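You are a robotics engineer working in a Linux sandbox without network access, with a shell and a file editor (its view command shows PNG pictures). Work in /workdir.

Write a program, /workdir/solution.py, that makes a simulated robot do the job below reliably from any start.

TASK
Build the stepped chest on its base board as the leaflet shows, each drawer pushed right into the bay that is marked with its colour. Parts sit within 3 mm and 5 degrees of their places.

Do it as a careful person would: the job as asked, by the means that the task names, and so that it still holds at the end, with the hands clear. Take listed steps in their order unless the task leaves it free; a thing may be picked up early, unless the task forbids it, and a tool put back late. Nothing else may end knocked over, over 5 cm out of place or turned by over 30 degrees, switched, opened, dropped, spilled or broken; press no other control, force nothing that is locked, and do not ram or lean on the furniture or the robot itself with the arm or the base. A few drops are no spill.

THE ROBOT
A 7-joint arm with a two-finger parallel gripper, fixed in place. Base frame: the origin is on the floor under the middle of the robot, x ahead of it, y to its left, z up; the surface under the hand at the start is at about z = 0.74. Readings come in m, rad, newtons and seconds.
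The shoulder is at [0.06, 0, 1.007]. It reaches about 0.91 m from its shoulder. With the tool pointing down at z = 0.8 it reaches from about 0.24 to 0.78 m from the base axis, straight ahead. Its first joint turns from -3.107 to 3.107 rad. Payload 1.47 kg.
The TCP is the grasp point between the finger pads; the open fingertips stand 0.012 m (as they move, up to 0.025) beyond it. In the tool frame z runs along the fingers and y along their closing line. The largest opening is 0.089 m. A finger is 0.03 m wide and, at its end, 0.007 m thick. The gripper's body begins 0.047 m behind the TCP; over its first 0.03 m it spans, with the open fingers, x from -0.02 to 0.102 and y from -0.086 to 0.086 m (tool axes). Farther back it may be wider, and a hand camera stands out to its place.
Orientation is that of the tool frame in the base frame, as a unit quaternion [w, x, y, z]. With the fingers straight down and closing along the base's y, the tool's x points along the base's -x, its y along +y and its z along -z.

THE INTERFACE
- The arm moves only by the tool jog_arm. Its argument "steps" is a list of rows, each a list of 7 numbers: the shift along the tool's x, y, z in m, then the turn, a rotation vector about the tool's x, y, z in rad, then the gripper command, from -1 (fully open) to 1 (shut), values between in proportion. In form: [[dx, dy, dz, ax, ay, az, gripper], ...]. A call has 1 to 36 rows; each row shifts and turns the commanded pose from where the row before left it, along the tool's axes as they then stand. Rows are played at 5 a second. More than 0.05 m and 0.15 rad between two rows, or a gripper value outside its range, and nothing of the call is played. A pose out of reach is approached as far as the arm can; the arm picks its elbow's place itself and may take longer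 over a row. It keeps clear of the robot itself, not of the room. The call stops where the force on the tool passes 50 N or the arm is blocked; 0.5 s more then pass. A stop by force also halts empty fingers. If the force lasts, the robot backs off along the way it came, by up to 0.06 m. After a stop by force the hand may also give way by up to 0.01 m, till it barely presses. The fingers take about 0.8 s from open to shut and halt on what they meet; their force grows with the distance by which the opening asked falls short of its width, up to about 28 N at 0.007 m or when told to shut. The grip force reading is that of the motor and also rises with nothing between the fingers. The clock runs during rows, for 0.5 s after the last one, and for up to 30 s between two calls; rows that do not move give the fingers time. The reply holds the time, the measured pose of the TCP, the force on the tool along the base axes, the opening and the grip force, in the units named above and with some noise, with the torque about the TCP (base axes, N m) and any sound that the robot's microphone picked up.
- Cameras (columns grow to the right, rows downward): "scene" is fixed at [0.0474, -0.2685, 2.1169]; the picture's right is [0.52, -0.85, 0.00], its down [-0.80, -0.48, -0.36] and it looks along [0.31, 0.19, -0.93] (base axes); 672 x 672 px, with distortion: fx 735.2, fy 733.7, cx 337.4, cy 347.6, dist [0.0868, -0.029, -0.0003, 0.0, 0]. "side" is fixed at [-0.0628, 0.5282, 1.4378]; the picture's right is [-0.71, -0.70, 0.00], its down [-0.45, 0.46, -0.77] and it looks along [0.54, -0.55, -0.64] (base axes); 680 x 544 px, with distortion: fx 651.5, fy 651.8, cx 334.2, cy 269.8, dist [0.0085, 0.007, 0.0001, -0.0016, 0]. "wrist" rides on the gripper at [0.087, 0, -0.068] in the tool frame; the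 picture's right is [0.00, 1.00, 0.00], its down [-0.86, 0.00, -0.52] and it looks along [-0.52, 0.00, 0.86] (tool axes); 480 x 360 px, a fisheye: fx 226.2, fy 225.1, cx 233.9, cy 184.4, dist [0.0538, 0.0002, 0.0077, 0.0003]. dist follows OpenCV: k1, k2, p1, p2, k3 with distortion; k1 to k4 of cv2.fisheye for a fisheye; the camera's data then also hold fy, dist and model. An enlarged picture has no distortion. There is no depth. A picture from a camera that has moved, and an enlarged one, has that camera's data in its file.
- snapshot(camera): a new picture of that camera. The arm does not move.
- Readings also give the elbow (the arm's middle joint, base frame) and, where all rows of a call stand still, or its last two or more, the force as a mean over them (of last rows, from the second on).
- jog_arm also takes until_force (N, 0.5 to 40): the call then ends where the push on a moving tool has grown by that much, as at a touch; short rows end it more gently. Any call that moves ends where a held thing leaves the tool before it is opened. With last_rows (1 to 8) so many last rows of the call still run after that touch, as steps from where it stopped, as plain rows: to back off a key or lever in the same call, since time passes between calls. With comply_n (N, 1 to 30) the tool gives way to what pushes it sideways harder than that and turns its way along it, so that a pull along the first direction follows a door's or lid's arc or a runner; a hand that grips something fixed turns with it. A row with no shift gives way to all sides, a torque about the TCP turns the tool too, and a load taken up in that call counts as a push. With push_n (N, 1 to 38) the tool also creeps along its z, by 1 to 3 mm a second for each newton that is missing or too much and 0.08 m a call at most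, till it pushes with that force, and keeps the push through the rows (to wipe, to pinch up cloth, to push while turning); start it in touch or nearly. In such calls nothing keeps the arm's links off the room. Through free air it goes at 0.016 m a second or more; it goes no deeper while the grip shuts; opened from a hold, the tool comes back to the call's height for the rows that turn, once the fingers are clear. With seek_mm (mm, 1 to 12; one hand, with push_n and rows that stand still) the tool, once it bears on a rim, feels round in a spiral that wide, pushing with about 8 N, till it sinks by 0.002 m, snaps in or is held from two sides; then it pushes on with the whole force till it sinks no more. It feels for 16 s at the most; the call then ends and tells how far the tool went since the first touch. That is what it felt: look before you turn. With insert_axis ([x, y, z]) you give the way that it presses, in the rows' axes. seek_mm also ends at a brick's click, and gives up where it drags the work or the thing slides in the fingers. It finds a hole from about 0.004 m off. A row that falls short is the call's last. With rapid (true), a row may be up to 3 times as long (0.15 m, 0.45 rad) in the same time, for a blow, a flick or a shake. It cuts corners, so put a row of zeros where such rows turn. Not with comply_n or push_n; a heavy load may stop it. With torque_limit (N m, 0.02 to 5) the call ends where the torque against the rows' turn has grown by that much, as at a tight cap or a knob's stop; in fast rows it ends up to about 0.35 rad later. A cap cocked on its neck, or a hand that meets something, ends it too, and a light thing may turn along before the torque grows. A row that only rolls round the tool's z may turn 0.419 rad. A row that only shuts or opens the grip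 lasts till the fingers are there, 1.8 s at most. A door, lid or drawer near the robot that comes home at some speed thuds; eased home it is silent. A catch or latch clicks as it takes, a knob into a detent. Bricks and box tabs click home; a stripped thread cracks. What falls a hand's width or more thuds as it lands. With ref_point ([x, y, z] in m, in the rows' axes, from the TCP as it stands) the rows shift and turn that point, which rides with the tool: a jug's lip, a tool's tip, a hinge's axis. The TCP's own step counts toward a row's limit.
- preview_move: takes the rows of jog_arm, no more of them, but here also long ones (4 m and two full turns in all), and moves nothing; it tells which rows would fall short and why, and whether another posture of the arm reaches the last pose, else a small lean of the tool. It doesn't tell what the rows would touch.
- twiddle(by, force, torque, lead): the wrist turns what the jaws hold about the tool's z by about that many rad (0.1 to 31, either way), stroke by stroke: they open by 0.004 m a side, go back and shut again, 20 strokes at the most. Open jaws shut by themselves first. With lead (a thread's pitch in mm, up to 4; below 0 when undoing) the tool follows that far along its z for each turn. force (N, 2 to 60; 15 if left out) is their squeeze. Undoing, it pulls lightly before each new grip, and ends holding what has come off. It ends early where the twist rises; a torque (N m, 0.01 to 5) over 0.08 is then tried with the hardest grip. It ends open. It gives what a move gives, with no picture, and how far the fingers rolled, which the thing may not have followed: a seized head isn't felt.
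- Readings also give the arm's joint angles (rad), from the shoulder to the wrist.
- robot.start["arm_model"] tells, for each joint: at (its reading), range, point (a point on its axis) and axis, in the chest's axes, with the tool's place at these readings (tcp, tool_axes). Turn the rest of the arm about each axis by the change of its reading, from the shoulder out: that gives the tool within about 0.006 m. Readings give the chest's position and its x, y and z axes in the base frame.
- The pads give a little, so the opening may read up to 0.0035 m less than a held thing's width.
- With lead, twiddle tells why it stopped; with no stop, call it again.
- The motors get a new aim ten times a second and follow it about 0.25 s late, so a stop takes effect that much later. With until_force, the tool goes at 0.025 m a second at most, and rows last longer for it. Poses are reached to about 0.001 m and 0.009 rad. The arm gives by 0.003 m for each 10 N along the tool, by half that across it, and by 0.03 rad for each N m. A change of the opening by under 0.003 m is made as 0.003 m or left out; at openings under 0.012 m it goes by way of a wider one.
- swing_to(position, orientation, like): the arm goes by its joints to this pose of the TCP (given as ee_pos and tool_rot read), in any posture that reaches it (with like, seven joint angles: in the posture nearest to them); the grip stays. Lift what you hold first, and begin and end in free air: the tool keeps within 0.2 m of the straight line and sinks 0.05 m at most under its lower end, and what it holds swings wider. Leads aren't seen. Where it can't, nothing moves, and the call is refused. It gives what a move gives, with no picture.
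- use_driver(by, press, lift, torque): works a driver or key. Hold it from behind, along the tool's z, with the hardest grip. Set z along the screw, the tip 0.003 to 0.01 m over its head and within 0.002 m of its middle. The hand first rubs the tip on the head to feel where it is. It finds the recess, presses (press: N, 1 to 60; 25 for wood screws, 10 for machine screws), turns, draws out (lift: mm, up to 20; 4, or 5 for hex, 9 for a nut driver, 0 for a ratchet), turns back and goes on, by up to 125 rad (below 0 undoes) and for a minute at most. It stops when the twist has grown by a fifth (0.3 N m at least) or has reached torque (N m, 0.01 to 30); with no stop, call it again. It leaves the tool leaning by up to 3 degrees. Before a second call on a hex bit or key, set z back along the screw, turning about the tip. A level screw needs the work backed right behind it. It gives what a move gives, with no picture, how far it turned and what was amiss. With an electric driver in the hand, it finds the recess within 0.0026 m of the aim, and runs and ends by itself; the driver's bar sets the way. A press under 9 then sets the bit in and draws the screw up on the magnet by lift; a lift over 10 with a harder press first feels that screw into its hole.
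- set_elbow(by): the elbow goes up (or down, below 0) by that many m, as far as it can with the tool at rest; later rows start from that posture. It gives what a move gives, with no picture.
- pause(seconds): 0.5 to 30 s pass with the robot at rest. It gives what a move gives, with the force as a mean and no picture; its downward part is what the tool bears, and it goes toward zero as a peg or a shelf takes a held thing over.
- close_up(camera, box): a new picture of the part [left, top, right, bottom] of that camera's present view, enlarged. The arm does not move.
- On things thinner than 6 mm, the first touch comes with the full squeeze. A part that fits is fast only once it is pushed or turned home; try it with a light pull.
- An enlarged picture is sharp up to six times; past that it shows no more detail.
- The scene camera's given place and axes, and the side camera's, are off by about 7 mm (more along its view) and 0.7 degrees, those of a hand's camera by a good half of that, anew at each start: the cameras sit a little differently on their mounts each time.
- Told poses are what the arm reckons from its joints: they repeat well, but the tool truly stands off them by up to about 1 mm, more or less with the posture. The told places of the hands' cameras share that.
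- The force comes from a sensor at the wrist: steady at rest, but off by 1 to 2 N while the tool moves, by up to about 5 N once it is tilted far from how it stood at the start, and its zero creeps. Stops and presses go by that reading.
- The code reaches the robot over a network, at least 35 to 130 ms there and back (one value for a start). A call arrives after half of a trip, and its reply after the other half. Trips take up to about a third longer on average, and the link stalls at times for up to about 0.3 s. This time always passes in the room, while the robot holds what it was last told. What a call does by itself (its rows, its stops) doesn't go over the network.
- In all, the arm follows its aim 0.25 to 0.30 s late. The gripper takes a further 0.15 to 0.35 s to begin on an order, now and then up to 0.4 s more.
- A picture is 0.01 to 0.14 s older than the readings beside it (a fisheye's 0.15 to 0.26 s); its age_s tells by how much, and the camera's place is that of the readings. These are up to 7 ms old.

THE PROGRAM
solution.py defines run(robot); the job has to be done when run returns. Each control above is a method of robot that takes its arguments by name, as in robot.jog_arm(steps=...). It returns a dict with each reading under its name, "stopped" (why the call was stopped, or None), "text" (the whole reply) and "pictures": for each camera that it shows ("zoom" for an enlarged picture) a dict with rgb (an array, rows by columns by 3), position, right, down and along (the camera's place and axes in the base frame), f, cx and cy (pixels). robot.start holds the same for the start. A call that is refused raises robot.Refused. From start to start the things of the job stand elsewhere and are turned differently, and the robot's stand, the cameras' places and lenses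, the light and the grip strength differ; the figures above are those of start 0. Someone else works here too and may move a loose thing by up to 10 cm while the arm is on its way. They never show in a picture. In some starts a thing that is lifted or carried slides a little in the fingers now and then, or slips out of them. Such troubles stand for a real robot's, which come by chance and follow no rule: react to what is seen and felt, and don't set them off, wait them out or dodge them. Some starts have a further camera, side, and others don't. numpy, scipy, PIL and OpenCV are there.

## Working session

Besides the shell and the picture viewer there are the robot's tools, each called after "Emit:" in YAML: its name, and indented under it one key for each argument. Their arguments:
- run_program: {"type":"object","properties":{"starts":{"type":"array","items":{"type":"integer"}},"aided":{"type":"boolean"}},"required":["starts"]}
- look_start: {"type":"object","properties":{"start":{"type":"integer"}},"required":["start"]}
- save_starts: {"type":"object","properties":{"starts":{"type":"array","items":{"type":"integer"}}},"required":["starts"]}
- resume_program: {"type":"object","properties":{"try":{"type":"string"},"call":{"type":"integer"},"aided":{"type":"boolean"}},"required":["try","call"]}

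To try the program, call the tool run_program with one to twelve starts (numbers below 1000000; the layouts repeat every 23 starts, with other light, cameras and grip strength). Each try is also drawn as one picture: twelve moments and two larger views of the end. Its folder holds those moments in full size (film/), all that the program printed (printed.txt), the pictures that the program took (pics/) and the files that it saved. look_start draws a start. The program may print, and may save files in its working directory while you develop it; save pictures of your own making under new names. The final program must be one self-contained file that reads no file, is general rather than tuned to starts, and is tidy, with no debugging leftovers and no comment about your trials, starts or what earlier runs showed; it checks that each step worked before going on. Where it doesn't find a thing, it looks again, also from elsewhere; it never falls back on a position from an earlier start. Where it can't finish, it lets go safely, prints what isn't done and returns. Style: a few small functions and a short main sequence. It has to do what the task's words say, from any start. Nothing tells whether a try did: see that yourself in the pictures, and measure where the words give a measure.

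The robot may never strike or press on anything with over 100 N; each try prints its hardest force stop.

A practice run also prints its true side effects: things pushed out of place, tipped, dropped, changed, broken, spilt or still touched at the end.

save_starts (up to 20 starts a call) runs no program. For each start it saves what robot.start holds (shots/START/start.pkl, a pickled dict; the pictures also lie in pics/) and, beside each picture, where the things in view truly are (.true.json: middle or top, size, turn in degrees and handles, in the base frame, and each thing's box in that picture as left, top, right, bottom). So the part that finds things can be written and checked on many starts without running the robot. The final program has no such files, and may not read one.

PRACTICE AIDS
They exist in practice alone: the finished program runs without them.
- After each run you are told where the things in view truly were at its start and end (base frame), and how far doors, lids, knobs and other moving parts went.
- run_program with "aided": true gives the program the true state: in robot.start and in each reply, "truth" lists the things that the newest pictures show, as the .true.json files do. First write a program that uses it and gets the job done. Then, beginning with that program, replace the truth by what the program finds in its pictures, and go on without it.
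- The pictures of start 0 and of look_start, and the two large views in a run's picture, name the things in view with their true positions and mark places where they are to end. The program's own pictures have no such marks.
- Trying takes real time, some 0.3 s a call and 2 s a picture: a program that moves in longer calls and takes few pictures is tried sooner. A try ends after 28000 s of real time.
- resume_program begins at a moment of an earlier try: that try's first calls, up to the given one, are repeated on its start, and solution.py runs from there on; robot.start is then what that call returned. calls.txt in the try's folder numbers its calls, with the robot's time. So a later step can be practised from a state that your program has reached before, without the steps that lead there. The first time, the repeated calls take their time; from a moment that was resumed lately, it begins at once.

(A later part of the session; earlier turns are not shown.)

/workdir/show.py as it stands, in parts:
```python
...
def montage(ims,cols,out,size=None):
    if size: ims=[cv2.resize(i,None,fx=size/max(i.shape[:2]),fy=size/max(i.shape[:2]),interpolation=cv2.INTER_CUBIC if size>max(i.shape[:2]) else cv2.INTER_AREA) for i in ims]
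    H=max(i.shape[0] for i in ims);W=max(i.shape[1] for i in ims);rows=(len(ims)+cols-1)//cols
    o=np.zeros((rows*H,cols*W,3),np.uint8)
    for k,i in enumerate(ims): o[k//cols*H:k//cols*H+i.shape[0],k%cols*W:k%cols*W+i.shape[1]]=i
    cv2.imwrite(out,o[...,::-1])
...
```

```bash
cd /workdir && ls && cat core.py
```

```text
__pycache__
core.py
dev.py
g_base.py
g_rest.py
g_up.py
geo0.pkl
m0.png
m1.png
meas.py
mont.py
p_base.pkl
p_up.pkl
pics
runs
shots
show.py
solution.py
start0
vision.py
"""Builds the stepped chest with the hand camera: find, grip, measure in the hand, fit, check."""
import cv2
import numpy as np
from scipy.optimize import least_squares
from scipy.spatial.transform import Rotation

MM = 1e-3


class Trouble(Exception):
    """A step did not work."""


# ---------------------------------------------------------------- poses

def pose(position=(0, 0, 0), rotation=np.eye(3)):
    T = np.eye(4)
    T[:3, :3], T[:3, 3] = rotation, position
    return T


def shift(x=0, y=0, z=0):
    """A translation in millimetres."""
    return pose(np.array([x, y, z]) * MM)


def turn(x=0, y=0, z=0):
    """A rotation by a rotation vector in radians."""
    return pose(rotation=Rotation.from_rotvec([x, y, z]).as_matrix())


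def step_pose(step):
    return pose(step[:3]) @ turn(*step[3:6])


def step_between(A, B):
    """Shift and rotation vector that lead from A to B, in A's axes."""
    D = inv(A) @ B
    return np.r_[D[:3, 3], Rotation.from_matrix(D[:3, :3]).as_rotvec()]


def inv(T):
    return pose(-T[:3, :3].T @ T[:3, 3], T[:3, :3].T)


def apply(T, points):
    return np.asarray(points) @ T[:3, :3].T + T[:3, 3]


def heading(T):
    return np.arctan2(T[1, 0], T[0, 0])


def hand(camera_side, lean=0.0):
    """Fingers down, the camera towards that azimuth, the wrist leaning towards the camera."""
    return turn(z=camera_side) @ turn(y=lean) @ turn(x=np.pi)


def tip_length(opening):
    """How far (mm) the fingertips stand beyond the TCP at this opening (mm)."""
    return np.sqrt(55 ** 2 - (opening / 2 - 8.94) ** 2) - 30


def finger_blocks(opening):
    """The fingers, their links and the gripper's body, in the tool frame."""
    tip, half = tip_length(opening), opening / 2
    blocks = [(-23, 23, -52, 52, -150, -46)]
    for side in (-1, 1):
        blocks += [(-16.5, 16.5, *sorted([side * (half - 0.7), side * (half + 8)]), tip - 43, tip + 1),
                   (-9, 9, *sorted([side * half, side * (half + 13)]), tip - 43, tip - 7),
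                   (-15, 15, *sorted([side * half, side * (half + 42)]), -70, tip - 43)]
    return np.array(blocks).reshape(-1, 3, 2) * MM


def box_corners(bounds):
    return np.array(np.meshgrid(*bounds)).reshape(3, -1).T


# ---------------------------------------------------------------- the arm

class Arm:
    """Motion in base-frame poses on top of the robot's relative rows."""
    FULL = 88.8

    def __init__(self, robot):
        self.robot = robot
        self.model = robot.start["arm_model"]
        self.grip = -1.0
        self.read(robot.start, moved_freely=False)

    def read(self, reply, moved_freely=True):
        self.reply = reply
        w, x, y, z = reply["tool_rot"]
        self.pose = pose(reply["ee_pos"], Rotation.from_quat([x, y, z, w]).as_matrix())
        self.opening = reply["grip_width"] / MM
        if moved_freely:
            lag = step_between(self.pose, self.aim)
            moved_freely = np.linalg.norm(lag[:3]) < 1.5 * MM and np.linalg.norm(lag[3:]) < 0.015
        if not moved_freely:
            self.aim = self.pose

    def forward(self, joints):
        m, T = self.model, np.eye(4)
        turns = Rotation.from_rotvec(np.array(m["axis"]) * (joints - m["at"])[:, None]).as_matrix()
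        for R, point in zip(turns, np.array(m["point"])):
            T = T @ pose(point - R @ point, R)
        return pose(self.reply["chest position"]) @ T @ pose(m["tcp"], np.array(m["tool_axes"]).T)

    def posture(self, T):
        """Joint angles for T that keep clear of the joints' ends, or None if out of reach."""
        def cost(q):
            miss = step_between(self.forward(q), T)
            ends = np.maximum(0, [abs(q[6]) - 2.4, q[3] - 2.65, 0.7 - q[3], abs(q[1]) - 1.3])
            return np.r_[miss[:3] * 300, miss[3:] * 100, 2 * ends, 0.1 * q[2], 0.1 * q[4]]
        azimuth = np.arctan2(T[1, 3], T[0, 3] - 0.06)
        roll = (azimuth - heading(T) + np.pi) % (2 * np.pi) - np.pi
        low, high = np.array(self.model["range"]).T
        best = None
        for side in {np.sign(roll) or 1, 1, -1} if abs(roll) > 2.3 else (0,):
            wrist = 2.4 * side if side else roll
            seed = [azimuth - 0.7 * side, 0.2, 0.7 * side, 1.8, 0, 1.2, wrist]
            fit = least_squares(cost, seed, bounds=(low, high), max_nfev=40, ftol=1e-3)
            if best is None or fit.cost < best.cost:
                best = fit
        reached = np.linalg.norm(best.fun[:6]) < 0.3 and best.x[3] > 0.62
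        return best.x if reached else None

    def reaches(self, *poses):
        return all(self.posture(T) is not None for T in poses)

    def rows(self, targets, speed):
        """Rows along straight lines through the targets, speed mm to a row at most."""
        rows, at = [], self.aim
        for target in targets:
            start, step = at, step_between(at, target)
            count = int(max(np.linalg.norm(step[:3]) / MM / speed, np.linalg.norm(step[3:]) / 0.12)) + 1
            for k in range(1, count + 1):
                following = start @ step_pose(step * k / count)
                rows.append([*map(float, step_between(at, following)), self.grip])
                at = following
        return rows

    def move(self, *targets, speed=30, rest=1, **options):
        """Goes through the targets; returns why it stopped early, or None."""
        rows = self.rows(targets, speed) + [[0] * 6 + [self.grip]] * rest
        for first in range(0, len(rows), 36):
            for row in rows[first:first + 36]:
                self.aim = self.aim @ step_pose(row)
            reply = self.robot.jog_arm(steps=rows[first:first + 36], **options)
            self.read(reply, moved_freely=not reply["stopped"])
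            if reply["stopped"]:
                return reply["stopped"]
        return None

    def go(self, *targets, **options):
        """A move through free air that has to arrive."""
        stopped = self.move(*targets, **options)
        miss = step_between(self.pose, targets[-1])
        if stopped or np.linalg.norm(miss[:3]) > 4 * MM or np.linalg.norm(miss[3:]) > 0.04:
            raise Trouble(f"the arm did not arrive ({stopped or 'out of reach'})")

    def swing(self, T, like):
        x, y, z, w = Rotation.from_matrix(T[:3, :3]).as_quat()
        reply = self.robot.swing_to(position=T[:3, 3].tolist(), orientation=[w, x, y, z], like=like.tolist())
        self.read(reply, moved_freely=False)

    def set_opening(self, opening):
        self.grip = float(np.clip(1 - 2 * opening / self.FULL, -1, 1))
        self.move(rest=4)


# ---------------------------------------------------------------- the hand camera

def camera_pose(picture):
    return pose(picture["position"], np.array([picture["right"], picture["down"], picture["along"]]).T)


class View:
    """An enlarged picture with the tool's pose at that moment."""

    def __init__(self, picture, eye):
        self.rgb, self.eye, self.opening = picture["rgb"], eye, eye.arm.opening
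        self.f, self.centre = picture["f"], np.array([picture["cx"], picture["cy"]])
        self.told = camera_pose(picture)
        self.smooth = cv2.GaussianBlur(np.sqrt(self.rgb.astype(np.float32)), (0, 0), 0.7)

    @property
    def camera(self):
        return self.told @ self.eye.error

    @property
    def tool(self):
        return self.told @ inv(self.eye.mount)

    def pixels(self, points, camera=None):
        local = apply(inv(self.camera if camera is None else camera), points)
        return local[..., :2] / np.maximum(local[..., 2:], 1e-3) * self.f + self.centre

    def fingers(self):
        return self.tool, finger_blocks(self.opening)

    def clear(self):
        """1 where the fingers do not fill the picture."""
        mask = np.ones(self.rgb.shape[:2], np.float32)
        for block in finger_blocks(self.opening):
            corners = self.pixels(apply(self.tool, box_corners(block)))
            cv2.fillConvexPoly(mask, cv2.convexHull(np.clip(corners, -5000, 5000).astype(np.int32)), 0)
        return mask

    def inside(self, pixels, margin=4):
        return ((pixels > margin) & (pixels < np.array(self.rgb.shape[1::-1]) - 1 - margin)).all(-1)


def sample(image, pixels):
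    flat = pixels.reshape(len(pixels), -1, 2).astype(np.float32)
    values = cv2.remap(image, flat, None, cv2.INTER_LINEAR, borderMode=cv2.BORDER_REPLICATE)
    return values.reshape(pixels.shape[:-1] + image.shape[2:])


class Eye:
    """The hand camera, with the error of its told place once that is measured."""

    def __init__(self, arm):
        self.arm, self.lens = arm, arm.robot.start["pictures"]["wrist"]
        self.mount = inv(arm.pose) @ camera_pose(self.lens)
        self.error = np.eye(4)

    def look(self, points, margin=6):
        """An enlarged picture of these base-frame points."""
        local = apply(inv(self.arm.pose @ self.mount @ self.error), points)
        radius = np.hypot(local[:, 0], local[:, 1]) + 1e-9
        angle = np.arctan2(radius, local[:, 2])
        angle *= 1 + sum(k * angle ** (2 * n + 2) for n, k in enumerate(self.lens["dist"]))
        pixels = local[:, :2] * (angle / radius)[:, None] * self.lens["f"] + [self.lens["cx"], self.lens["cy"]]
        size = np.array(self.lens["rgb"].shape[1::-1])
        low = np.clip(pixels.min(0) - margin, [40, 0], size - [80, 40])
        high = np.clip(pixels.max(0) + margin, low + 40, size - [40, 0])
        reply = self.arm.robot.close_up(camera="wrist", box=[*map(float, low), *map(float, high)])
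        return View(reply["pictures"]["zoom"], self)

    def viewpoint(self, point, distance, orientation, angle=0.0):
        """The tool pose from which the point lies that far off, at that angle from the fingers' direction."""
        sight = np.array([-np.sin(angle), 0, np.cos(angle)]) * distance
        return pose(point) @ orientation @ pose(-sight - self.mount[:3, 3])
```

```bash
cd /workdir && cat vision.py && cat solution.py && cat show.py
```

```text
from core import *


# ---------------------------------------------------------------- shapes (mm; x right, y to the back, z up)

def ring(x0, x1, y0, y1, z):
    corners = [(x0, y0, z), (x1, y0, z), (x1, y1, z), (x0, y1, z)]
    return [(corners[k], corners[(k + 1) % 4]) for k in range(4)]


def posts(xs, ys, z0, z1):
    return [((x, y, z0), (x, y, z1)) for x in xs for y in ys]


def along_y(xs, y0, y1, zs):
    return [((x, y0, z), (x, y1, z)) for x in xs for z in zs]


def along_x(x0, x1, ys, zs):
    return [((x0, y, z), (x1, y, z)) for y in ys for z in zs]


class Shape:
    """Edges to fit, blocks that hide and obstruct, and the light and dark patches seen from above."""

    def __init__(self, edges, blocks, plan=(), plan_z=0, rest=0, half_turn=False):
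        self.edges = np.array(edges, float).reshape(-1, 2, 3) * MM
        self.blocks = np.array(blocks, float).reshape(-1, 3, 2) * MM
        self.plan, self.plan_z, self.rest, self.half_turn = plan, plan_z, rest, half_turn
        self.size = self.blocks[..., 1].max(0) / MM
        self.corners = box_corners(np.c_[self.blocks[..., 0].min(0), self.blocks[..., 1].max(0)])


COLUMNS = (-85.5, -28.5, 28.5, 85.5)
BAYS = (-57, 0, 57)
FLOORS = (0, 44.3, 88.3)
ROOFS = (126, 82, 38)
BASE_HEIGHT = 18
MARKS = [(x - 18.9, x + 6.9, -62, -50.1) for x in BAYS]


def base_board():
    holes = [(x - 4.8, x + 4.8, y - 10.3, y + 10.3) for x in COLUMNS for y in (-22, 22)]
    outline = (-107.9, 107.9, -65.9, 53.9)
    edges = [edge for box in holes + MARKS + [outline] for edge in ring(*box, 0)]
    return Shape(edges, [(*outline, -BASE_HEIGHT, 0)], [(*outline, 1)] + [(*box, -1) for box in holes + MARKS],
                 rest=BASE_HEIGHT)


def upright(height, sides, ledge):
    """sides: for each grooved face (-1 left, 1 right) the heights of its shelf grooves."""
    edges = along_y((-4.2, 4.2), -45, 34, [height]) + along_x(-4.2, 4.2, (-45, 45), [height])
    edges += along_y((-4.2, 4.2), 40, 45, [height]) + posts((-4.5, 4.5), (-45, 45), 0, height)
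    edges += along_x(-4.5, 4.5, [-45], [0])
    for side in sides:
        edges += along_y([1.7 * side], 35, 39.6, [height]) + along_x(1.7 * side, 4.2 * side, (35, 39.6), [height])
    blocks = [(-4.5, 4.5, -45, 45, 0, height), (-2.7, 2.7, -15, 15, height, height + 7.5)]
    blocks += [(4.5, 8.5, -35, 34, height - 50, height - 44)] * ledge
    return Shape(edges, blocks, [(-4.3, 4.3, -45, 45, 1)], height, rest=18.6, half_turn=True)


def back_panel(height, rest):
    edges = posts((-26.3, 26.3), (-2, 2), 3, height - 2) + along_x(-25, 25, (-2, 2), [height])
    edges += along_y((-26, 26), -2, 2, [height - 0.3])
    return Shape(edges, [(-26.3, 26.3, -2, 2, 0, height)], rest=rest, half_turn=True)


def crest_strip():
    outline = [(-30, 0), (-30, 12.5), (-19.5, 19.5), (-6.5, 22.5), (6.5, 22.5), (19.5, 19.5), (30, 12.5), (30, 0)]
    edges = [((a[0], y, a[1]), (b[0], y, b[1])) for a, b in zip(outline, outline[1:]) for y in (-2.8, 2.8)]
    edges += along_y((-30, 30), -3, 3, [12.5])
    return Shape(edges, [(-30, 30, -3, 3, 0, 12.5), (-19.5, 19.5, -3, 3, 0, 19.5), (-6.5, 6.5, -3, 3, 0, 22.5)],
                 rest=22.5, half_turn=True)


def top_board(half, slots):
    outline = (-half, half, -46.9, 46.9)
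    edges = [edge for box in [outline] + slots for edge in ring(*box, 8)] + ring(*outline, 0)
    return Shape(edges, [(*outline, 0, 8)], [(*outline, 1)] + [(*box, -1) for box in slots], 8, rest=20.3)


def shelf_board():
    edges = along_y((-26.4, 26.4), -35.5, 35.5, (6, 0)) + along_x(-24, 24, (-39.2, 39.2), (6, 0))
    outline = (-26.4, 26.4, -39.2, 39.2)
    return Shape(edges, [(*outline, 0, 6)], [(*outline, 1)], 6, rest=20.4, half_turn=True)


def drawer_box():
    edges = ring(-23.2, 23.2, 0, 6, 37) + along_y((-23.2, 23.2, -19.3, 19.3), 7, 72, [32])
    edges += along_x(-19, 19, [73], [32]) + along_x(-20, 20, [77.5], [31]) + posts((-23.2, 23.2), [0], 0, 37)
    edges += along_y((-23.2, 23.2), 7, 72, [0]) + along_x(-23.2, 23.2, [0], [0])
    blocks = [(-23.2, 23.2, 0, 6, 0, 37), (-23.2, 23.2, 6, 77.5, 0, 31), (-6.5, 6.5, -14, 0, 12, 25)]
    return Shape(edges, blocks, [(-23.2, 23.2, 6, 77.5, 1), (-19.3, 19.3, 6, 73, -1)], 32)


BASE = base_board()
UPRIGHTS = {"tall end upright": upright(126, [1], False), "tall inner upright": upright(126, [-1, 1], True),
            "medium upright": upright(82, [-1, 1], True), "short upright": upright(38, [-1], False)}
PANELS = {"tall back panel": back_panel(125.5, 3.7), "medium back panel": back_panel(81.5, 5.7),
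          "short back panel": back_panel(37.5, 15.7)}
CREST = crest_strip()
NARROW_TOP = top_board(28.9, [(20, 25.9, -15.5, 15.5)])
WIDE_TOP = top_board(34.4, [(25.5, 31.4, -15.4, 15.4), (-31.4, -25.5, -15.4, 15.4), (-15.3, 15.3, 27, 33.6)])
SHELF = shelf_board()
DRAWER = drawer_box()
PANEL_RACK = Shape(ring(-145, 145, -17, 17, 28), [(-145, 145, -17, 17, 0, 28)], [(-145, 145, -17, 17, 1)], 28,
                   half_turn=True)


# ---------------------------------------------------------------- finding and fitting

def search(views, shape, floor, centre, extent, count=1, grain=1.5 * MM):
    """The best places, as (score, pose), where the shape's plan shows within extent of centre."""
    height = floor + (shape.rest + shape.plan_z) * MM
    corner = np.asarray(centre[:2]) - extent
    size = tuple(int(n) for n in 2 * np.asarray(extent) * np.ones(2) / grain)
    to_base = np.array([[grain, 0, corner[0]], [0, grain, corner[1]], [0, 0, height], [0, 0, 1]])
    field, weight = np.zeros(size[::-1] + (2,), np.float32), np.zeros(size[::-1], np.float32)
    for view in views:
        lens = np.array([[view.f, 0, view.centre[0]], [0, view.f, view.centre[1]], [0, 0, 1]])
        warp = lens @ inv(view.camera)[:3] @ to_base
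        flat, seen = (cv2.warpPerspective(image, warp, size, flags=cv2.INTER_LINEAR | cv2.WARP_INVERSE_MAP)
                      for image in (view.smooth[..., 0].copy(), view.clear()))
        seen = cv2.erode((seen > 0.99).astype(np.float32), np.ones((7, 7), np.uint8))
        slope = np.dstack(np.gradient(cv2.GaussianBlur(flat, (0, 0), 0.8)))[..., ::-1]
        field += slope * (seen / np.sqrt((slope ** 2).sum(-1) + 0.3 ** 2))[..., None]
        weight += seen
    field /= np.maximum(weight, 1)[..., None]
    light = -(np.gradient(field[..., 0], axis=1) + np.gradient(field[..., 1], axis=0))
    reach = int(np.linalg.norm(shape.corners[:, :2], axis=1).max() / grain) + 3
    grid = np.dstack(np.meshgrid(*[np.arange(-reach, reach + 1) * grain / MM] * 2))
    rim = sum(2 * (x1 - x0 + y1 - y0) for x0, x1, y0, y1, _ in shape.plan) * MM / grain
    best, yaws = np.zeros_like(light), np.zeros_like(light)
    for yaw in np.arange(-np.pi, 0 if shape.half_turn else np.pi, 2.0 / reach):
        x, y = np.moveaxis(grid @ turn(z=yaw)[:2, :2], -1, 0)
        mask = sum(sign * np.clip(np.minimum(x - x0, x1 - x) * MM / grain + 0.5, 0, 1)
                   * np.clip(np.minimum(y - y0, y1 - y) * MM / grain + 0.5, 0, 1) for x0, x1, y0, y1, sign in shape.plan)
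        score = cv2.filter2D(light, -1, mask.astype(np.float32) / rim, borderType=cv2.BORDER_CONSTANT)
        yaws[score > best] = yaw
        best = np.maximum(best, score)
    found = []
    for _ in range(count):
        row, column = np.unravel_index(best.argmax(), best.shape)
        place = [*(corner + np.array([column, row]) * grain), floor + shape.rest * MM]
        found.append((float(best[row, column]), pose(place) @ turn(z=yaws[row, column])))
        cv2.circle(best, (int(column), int(row)), int(20 * MM / grain), 0, -1)
    return found


def hidden(points, camera, blockers):
    """Which base-frame points lie behind one of the (pose, blocks) as seen from the camera's place."""
    behind = np.zeros(len(points), bool)
    for T, blocks in blockers:
        start = apply(inv(T), points)[:, None]
        ray = apply(inv(T), camera) - start + 1e-9
        ray /= np.linalg.norm(ray, axis=-1, keepdims=True)
        low, high = (blocks[..., 0] + 0.45 * MM - start) / ray, (blocks[..., 1] - 0.45 * MM - start) / ray
        enter, leave = np.minimum(low, high).max(-1), np.maximum(low, high).min(-1)
        behind |= ((leave > enter) & (leave > 0)).any(1)
    return behind


def edge_points(view, shape, T, blockers):
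    """Points along the shape's visible edges, with their pixels and the edges' directions there."""
    ends = view.pixels(apply(T, shape.edges))
    counts = np.clip(np.linalg.norm(ends[:, 1] - ends[:, 0], axis=1) // 7, 0, 60).astype(int)
    edge = np.repeat(np.arange(len(counts)), counts)
    share = np.concatenate([(np.arange(n) + 1) / (n + 1) for n in counts])[:, None]
    points = shape.edges[edge, 0] * (1 - share) + shape.edges[edge, 1] * share
    placed = apply(T, points)
    pixels = view.pixels(placed)
    run = view.pixels(placed + (shape.edges[edge, 1] - shape.edges[edge, 0]) @ T[:3, :3].T * 0.01) - pixels
    run /= np.linalg.norm(run, axis=1, keepdims=True) + 1e-9
    keep = view.inside(pixels) & ~hidden(placed, view.camera[:3, 3], [(T, shape.blocks), view.fingers(), *blockers])
    points, pixels, run, edge = points[keep], pixels[keep], run[keep], edge[keep]
    gap = pixels[:, None] - pixels
    across = abs(gap[..., 0] * run[:, 1] - gap[..., 1] * run[:, 0])
    crowded = (across < 3) & ((gap ** 2).sum(-1) < 64) & (abs(run @ run.T) > 0.9) & (edge[:, None] > edge)
    keep = ~crowded.any(1)
    return points[keep], pixels[keep], run[keep]


def nearest_edge(view, pixels, run, reach):
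    """Offset (px) to the clearest edge across each pixel, and that edge's strength."""
    normal = run[:, ::-1] * [-1, 1]
    across = np.arange(-np.ceil(reach.max()) - 1, np.ceil(reach.max()) + 1.1, 0.5)
    spots = (pixels[:, None, None] + normal[:, None, None] * across[:, None, None]
             + run[:, None, None] * np.arange(-3, 4)[:, None])
    profile = sample(view.smooth, spots).mean(2)
    slope = np.linalg.norm(profile[:, 2:] - profile[:, :-2], axis=-1)
    before, here, after, across = slope[:, :-2], slope[:, 1:-1], slope[:, 2:], across[2:-2]
    peaks = here * (here > before) * (here >= after) * (abs(across) <= reach[:, None])
    pick = np.arange(len(pixels)), (peaks * np.exp(-0.5 * (across / reach[:, None]) ** 2)).argmax(1)
    bend = np.minimum(before - 2 * here + after, -1e-6)[pick]
    return across[pick[1]] + np.clip(0.25 * (before - after)[pick] / bend, -0.5, 0.5), peaks[pick], normal


def refine(views, shape, T, spread, reaches=(3, 2, 1.2, 0.7, 0.5, 0.5), blockers=(), pivot=(0, 0, 0)):
    """Fits the shape's edges to the pictures. spread: how far (mm, mrad) the pose may be off, about the pivot.
    Returns the pose and the share of its visible edges that the pictures bear out."""
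    start, step, support = T @ pose(pivot), np.zeros(6), 0.0
    for reach in reaches:
        slopes, misses, strengths = [], [], []
        for view in views:
            points, pixels, run = edge_points(view, shape, T, blockers)
            if len(points):
                to_camera = inv(view.camera) @ T
                scale = view.f / apply(to_camera, points)[:, 2] * MM
                offset, strength, normal = nearest_edge(view, pixels, run, np.maximum(reach * scale, 1.5))
                push = np.c_[normal, -(normal * (pixels - view.centre)).sum(1) / view.f] @ to_camera[:3, :3]
                slopes.append(np.c_[push, np.cross(points - pivot, push)])
                misses.append(offset / scale)
                strengths.append(strength)
        if sum(map(len, misses)) < 12:
            return T, 0.0
        J, miss, strength = map(np.concatenate, (slopes, misses, strengths))
        change, stiffness = np.zeros(6), np.diag(1 / np.square(spread))
        for width in np.array([1, 0.5, 0.3, 0.3, 0.3]) * reach:
            left = miss - J @ change
            weight = np.minimum(strength / 0.5, 1) ** 2 / (1 + (left / width) ** 2) ** 2 / 0.5 ** 2
            change = np.linalg.solve((J.T * weight) @ J + stiffness, (J.T * weight) @ miss - stiffness @ step)
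        step += change
        T = start @ step_pose(step * MM) @ inv(pose(pivot))
        support = float(np.mean((strength > 0.15) & (abs(miss - J @ change) < 0.7 * reach)))
    return T, support


FREE = (20, 20, 20, 50, 50, 100)
FLAT = (10, 10, 0.7, 3, 3, 100)


def find_base(arm, eye):
    """A first pose of the base board, from high above."""
    for y in (0, 0.25, -0.25):
        stand = eye.viewpoint([0.52, y, 0.74], 0.47, hand(0, -0.42), 0.42)
        arm.swing(stand, arm.posture(stand))
        arm.move(rest=2)
        view = eye.look([[x, y + side, 0.74] for x in (0.3, 0.75) for side in (-0.27, 0, 0.27)], 0)
        T = search([view], BASE, 0.74, (0.52, y), 0.3)[0][1]
        T, support = refine([view], BASE, T, FREE, (6, 4, 3, 2, 1.2, 1.2))
        if support > 0.7:
            return T
    raise Trouble("the base board was not found")


def calibrate(arm, eye, base):
    """Measures the camera's mounting error from several sides of the base board; returns the board's pose."""
    sights = []
    for side, lean in ((-1.7, 0.3), (-1.6, -0.45), (0, -0.5), (0, 0.1), (1.6, -0.45), (1.7, 0.3)):
        stand = eye.viewpoint(base[:3, 3], 0.27, hand(heading(base) + np.pi / 2 + side, lean), 0.35)
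        arm.go(stand, rest=2)
        view = eye.look(apply(base, BASE.corners), 18)
        T = search([view], BASE, base[2, 3] - BASE_HEIGHT * MM, base[:2, 3], 0.16, grain=2 * MM)[0][1]
        T, support = refine([view], BASE, T, FREE, (6, 4, 3, 2, 1.2, 0.7, 0.5, 0.5))
        if support > 0.7:
            sights.append((view, view.pixels(apply(T, BASE.edges[:, 0]))))
    if len(sights) < 4:
        raise Trouble("the base board could not be measured")

    def misses(x):
        points = apply(base @ step_pose(x[6:] * MM), BASE.edges[:, 0])
        return np.concatenate([(view.pixels(points, view.told @ step_pose(x[:6] * MM)) - seen).ravel() * 270 / view.f
                               for view, seen in sights] + [x[:6] / 20])
    x = least_squares(misses, np.zeros(12), loss="soft_l1", f_scale=0.3).x
    eye.error = step_pose(x[:6] * MM)
    base = base @ step_pose(x[6:] * MM)
    return pose(base[:3, 3]) @ turn(z=heading(base))


def survey(arm, eye, base, offset=0.0):
    """Pictures of the whole bench from three places high above it."""
    views, floor = [], base[2, 3] - BASE_HEIGHT * MM
    sides = np.array([0.32, 0, -0.32]) * (1 if arm.pose[1, 3] > base[1, 3] else -1)
    for y in base[1, 3] + sides + offset:
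        x = base[0, 3] - 0.04
        stand = eye.viewpoint([x, y, floor], 0.47, hand(0, -0.42), 0.42)
        arm.swing(stand, arm.posture(stand))
        arm.move(rest=2)
        for near, far in ((-0.2, 0.2), (0.08, 0.52)):
            views.append(eye.look([[x + a, y + b, floor] for a in (near, far) for b in (-0.25, 0, 0.25)], 0))
    return views
import sys,pickle,time
sys.path.insert(0,'/workdir')
import vision
from vision import *
np.set_printoptions(suppress=True,precision=1,linewidth=200)
def run(robot):
    arm=Arm(robot);eye=Eye(arm)
    r0=vision.refine;sup=[]
    def r(*a,**k):
        o=r0(*a,**k);sup.append(round(o[1],2));return o
    vision.refine=r
    arm.go(pose([0,0,1.1-arm.pose[2,3]])@arm.pose)
    base=calibrate(arm,eye,find_base(arm,eye))
    V=survey(arm,eye,base)
    eye.arm=None
    pickle.dump((V,base),open('views.pkl','wb'))
    print(sup,base[:3,3]*1e3,round(np.degrees(heading(base)),1),step_between(np.eye(4),eye.error)*1e3)
import sys,pickle,cv2,numpy as np
def montage(ims,cols,out,size=None):
    if size: ims=[cv2.resize(i,None,fx=size/max(i.shape[:2]),fy=size/max(i.shape[:2]),interpolation=cv2.INTER_CUBIC if size>max(i.shape[:2]) else cv2.INTER_AREA) for i in ims]
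    H=max(i.shape[0] for i in ims);W=max(i.shape[1] for i in ims);rows=(len(ims)+cols-1)//cols
    o=np.zeros((rows*H,cols*W,3),np.uint8)
    for k,i in enumerate(ims): o[k//cols*H:k//cols*H+i.shape[0],k%cols*W:k%cols*W+i.shape[1]]=i
    cv2.imwrite(out,o[...,::-1])
if __name__=='__main__':
    L=pickle.load(open(sys.argv[1],'rb'));ims=[]
    for k in eval(sys.argv[4]):
        i=L[k]['rgb'].copy();cv2.putText(i,str(k),(3,18),0,.6,(255,255,0),2);ims.append(i)
    montage(ims,int(sys.argv[2]),'m0.png',int(sys.argv[3]))
```

View /workdir/start0/pics/000_scene.png

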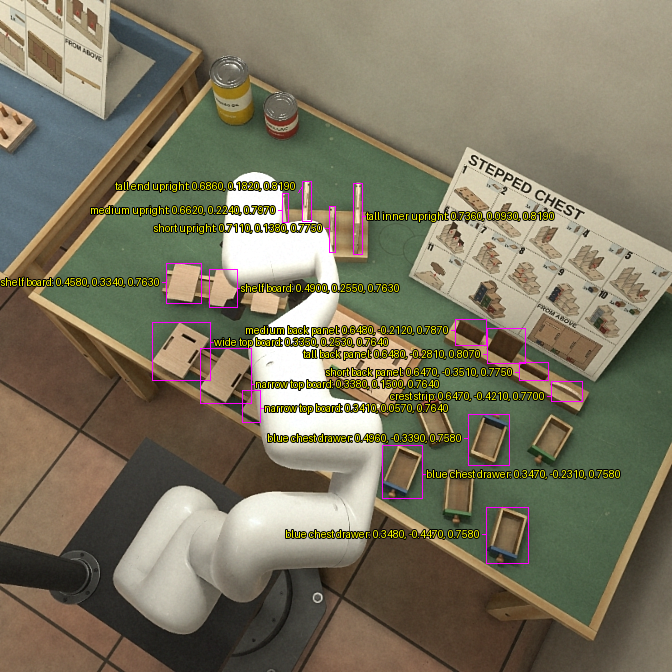

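```bash
cd /workdir && cat > t_surv.py <<'E'
import sys,pickle,json,glob,time
from vision import *
from show import montage
np.set_printoptions(suppress=True,precision=1,linewidth=200)
def load(k):
    V,base=pickle.load(open(f'runs/008_start{k}/views.pkl','rb'))
    tr={}
    for f in glob.glob(f'shots/{k}/pics/*.true.json'):
        j=json.load(open(f))
        for t in (j if isinstance(j,list) else j.get('things',j)): tr[t['name']]=t
    return V,base,tr
if __name__=='__main__':
    V,base,tr=load(0)
    for n,t in tr.items(): print({k:v for k,v in t.items() if k!='box'})
    montage([v.rgb for v in V],3,'m0.png')
E
python3 t_surv.py
```

```text
{'name': 'tall end upright', 'centre': [0.686, 0.182, 0.819], 'size': [0.009, 0.09, 0.146], 'yaw': -61.0, 'tilt': 0, 'foot_top_z': [0.746, 0.892]}
{'name': 'tall inner upright', 'centre': [0.736, 0.093, 0.819], 'size': [0.013, 0.09, 0.146], 'yaw': -61.0, 'tilt': 0, 'foot_top_z': [0.746, 0.892]}
{'name': 'medium upright', 'centre': [0.662, 0.224, 0.797], 'size': [0.013, 0.09, 0.102], 'yaw': -61.0, 'tilt': 0, 'foot_top_z': [0.746, 0.848]}
{'name': 'short upright', 'centre': [0.711, 0.138, 0.775], 'size': [0.009, 0.09, 0.058], 'yaw': -61.0, 'tilt': 0, 'foot_top_z': [0.746, 0.804]}
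{'name': 'tall back panel', 'centre': [0.648, -0.281, 0.807], 'size': [0.053, 0.004, 0.126], 'yaw': -90.0, 'tilt': 0, 'foot_top_z': [0.744, 0.869]}
{'name': 'medium back panel', 'centre': [0.648, -0.212, 0.787], 'size': [0.053, 0.004, 0.082], 'yaw': -90.0, 'tilt': 0, 'foot_top_z': [0.746, 0.827]}
{'name': 'short back panel', 'centre': [0.647, -0.351, 0.775], 'size': [0.053, 0.004, 0.038], 'yaw': -90.0, 'tilt': 0, 'foot_top_z': [0.756, 0.793]}
{'name': 'wide top board', 'centre': [0.335, 0.253, 0.764], 'size': [0.069, 0.094, 0.008], 'yaw': -88.0, 'tilt': 0, 'foot_top_z': [0.76, 0.768]}
{'name': 'narrow top board', 'centre': [0.341, 0.057, 0.764], 'size': [0.058, 0.094, 0.008], 'yaw': -88.0, 'tilt': 0, 'foot_top_z': [0.76, 0.768]}
{'name': 'crest strip', 'centre': [0.647, -0.421, 0.77], 'size': [0.06, 0.006, 0.03], 'yaw': -90.0, 'tilt': 0, 'foot_top_z': [0.755, 0.785]}
{'name': 'blue chest drawer', 'centre': [0.348, -0.447, 0.758], 'size': [0.047, 0.092, 0.037], 'yaw': -79.0, 'tilt': 0, 'foot_top_z': [0.74, 0.777]}
{'name': 'shelf board', 'centre': [0.49, 0.255, 0.763], 'size': [0.053, 0.079, 0.006], 'yaw': -68.0, 'tilt': 0, 'foot_top_z': [0.76, 0.766]}
```

View /workdir/m0.png

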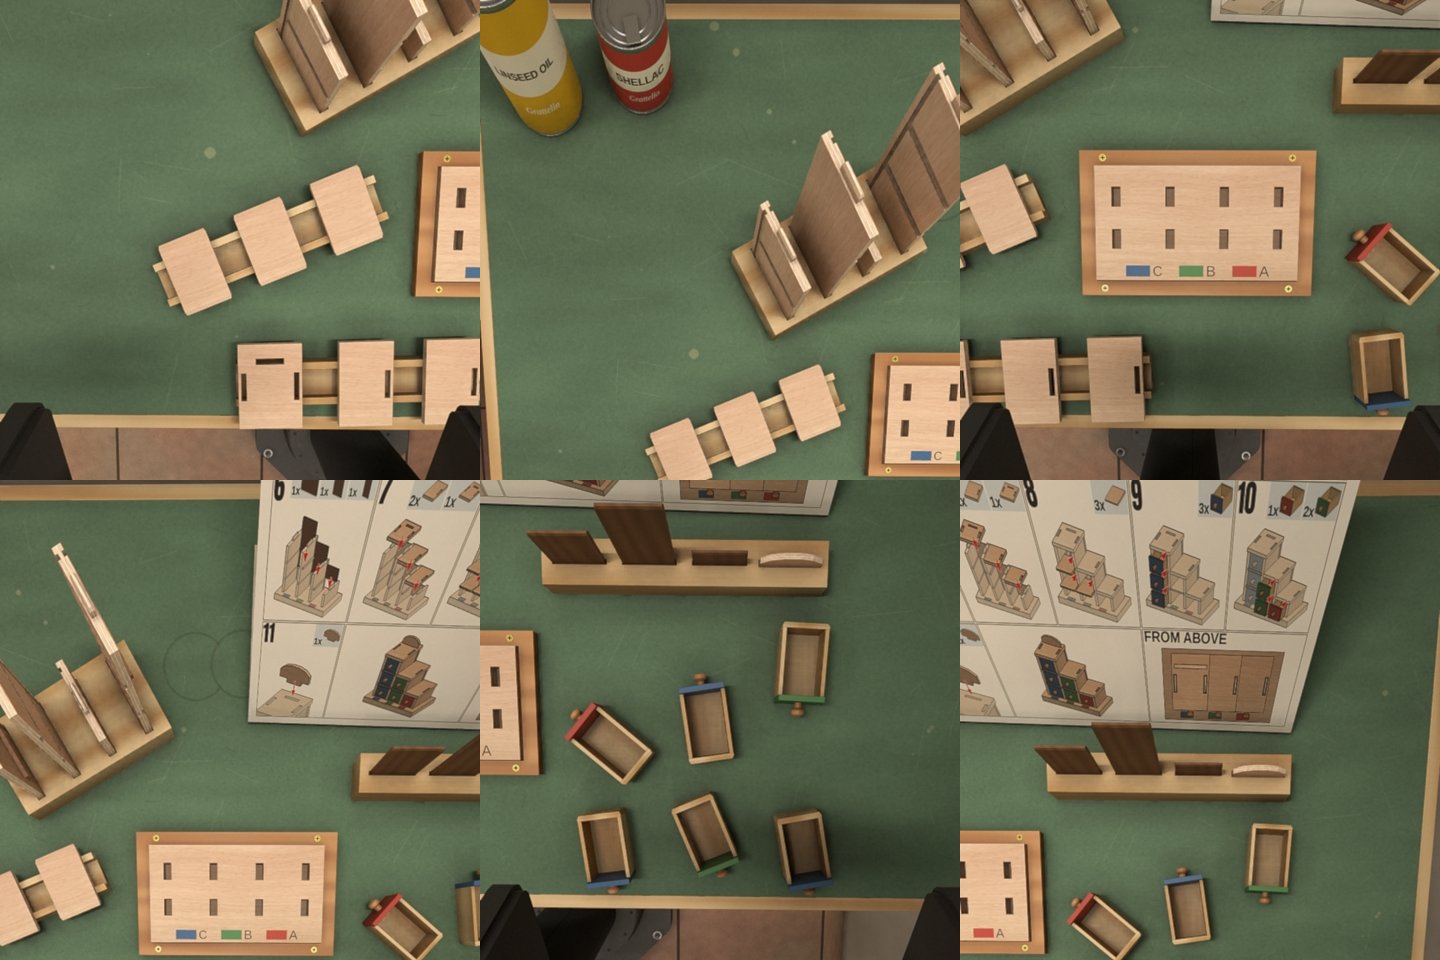

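```bash
cd /workdir && python3 - <<'E'
import json,glob
j=json.load(open(glob.glob('shots/0/pics/*scene*.true.json')[0]))
print(type(j), j.keys() if isinstance(j,dict) else len(j))
E
```

```text
<class 'dict'> dict_keys(['time_s', 'things'])
```

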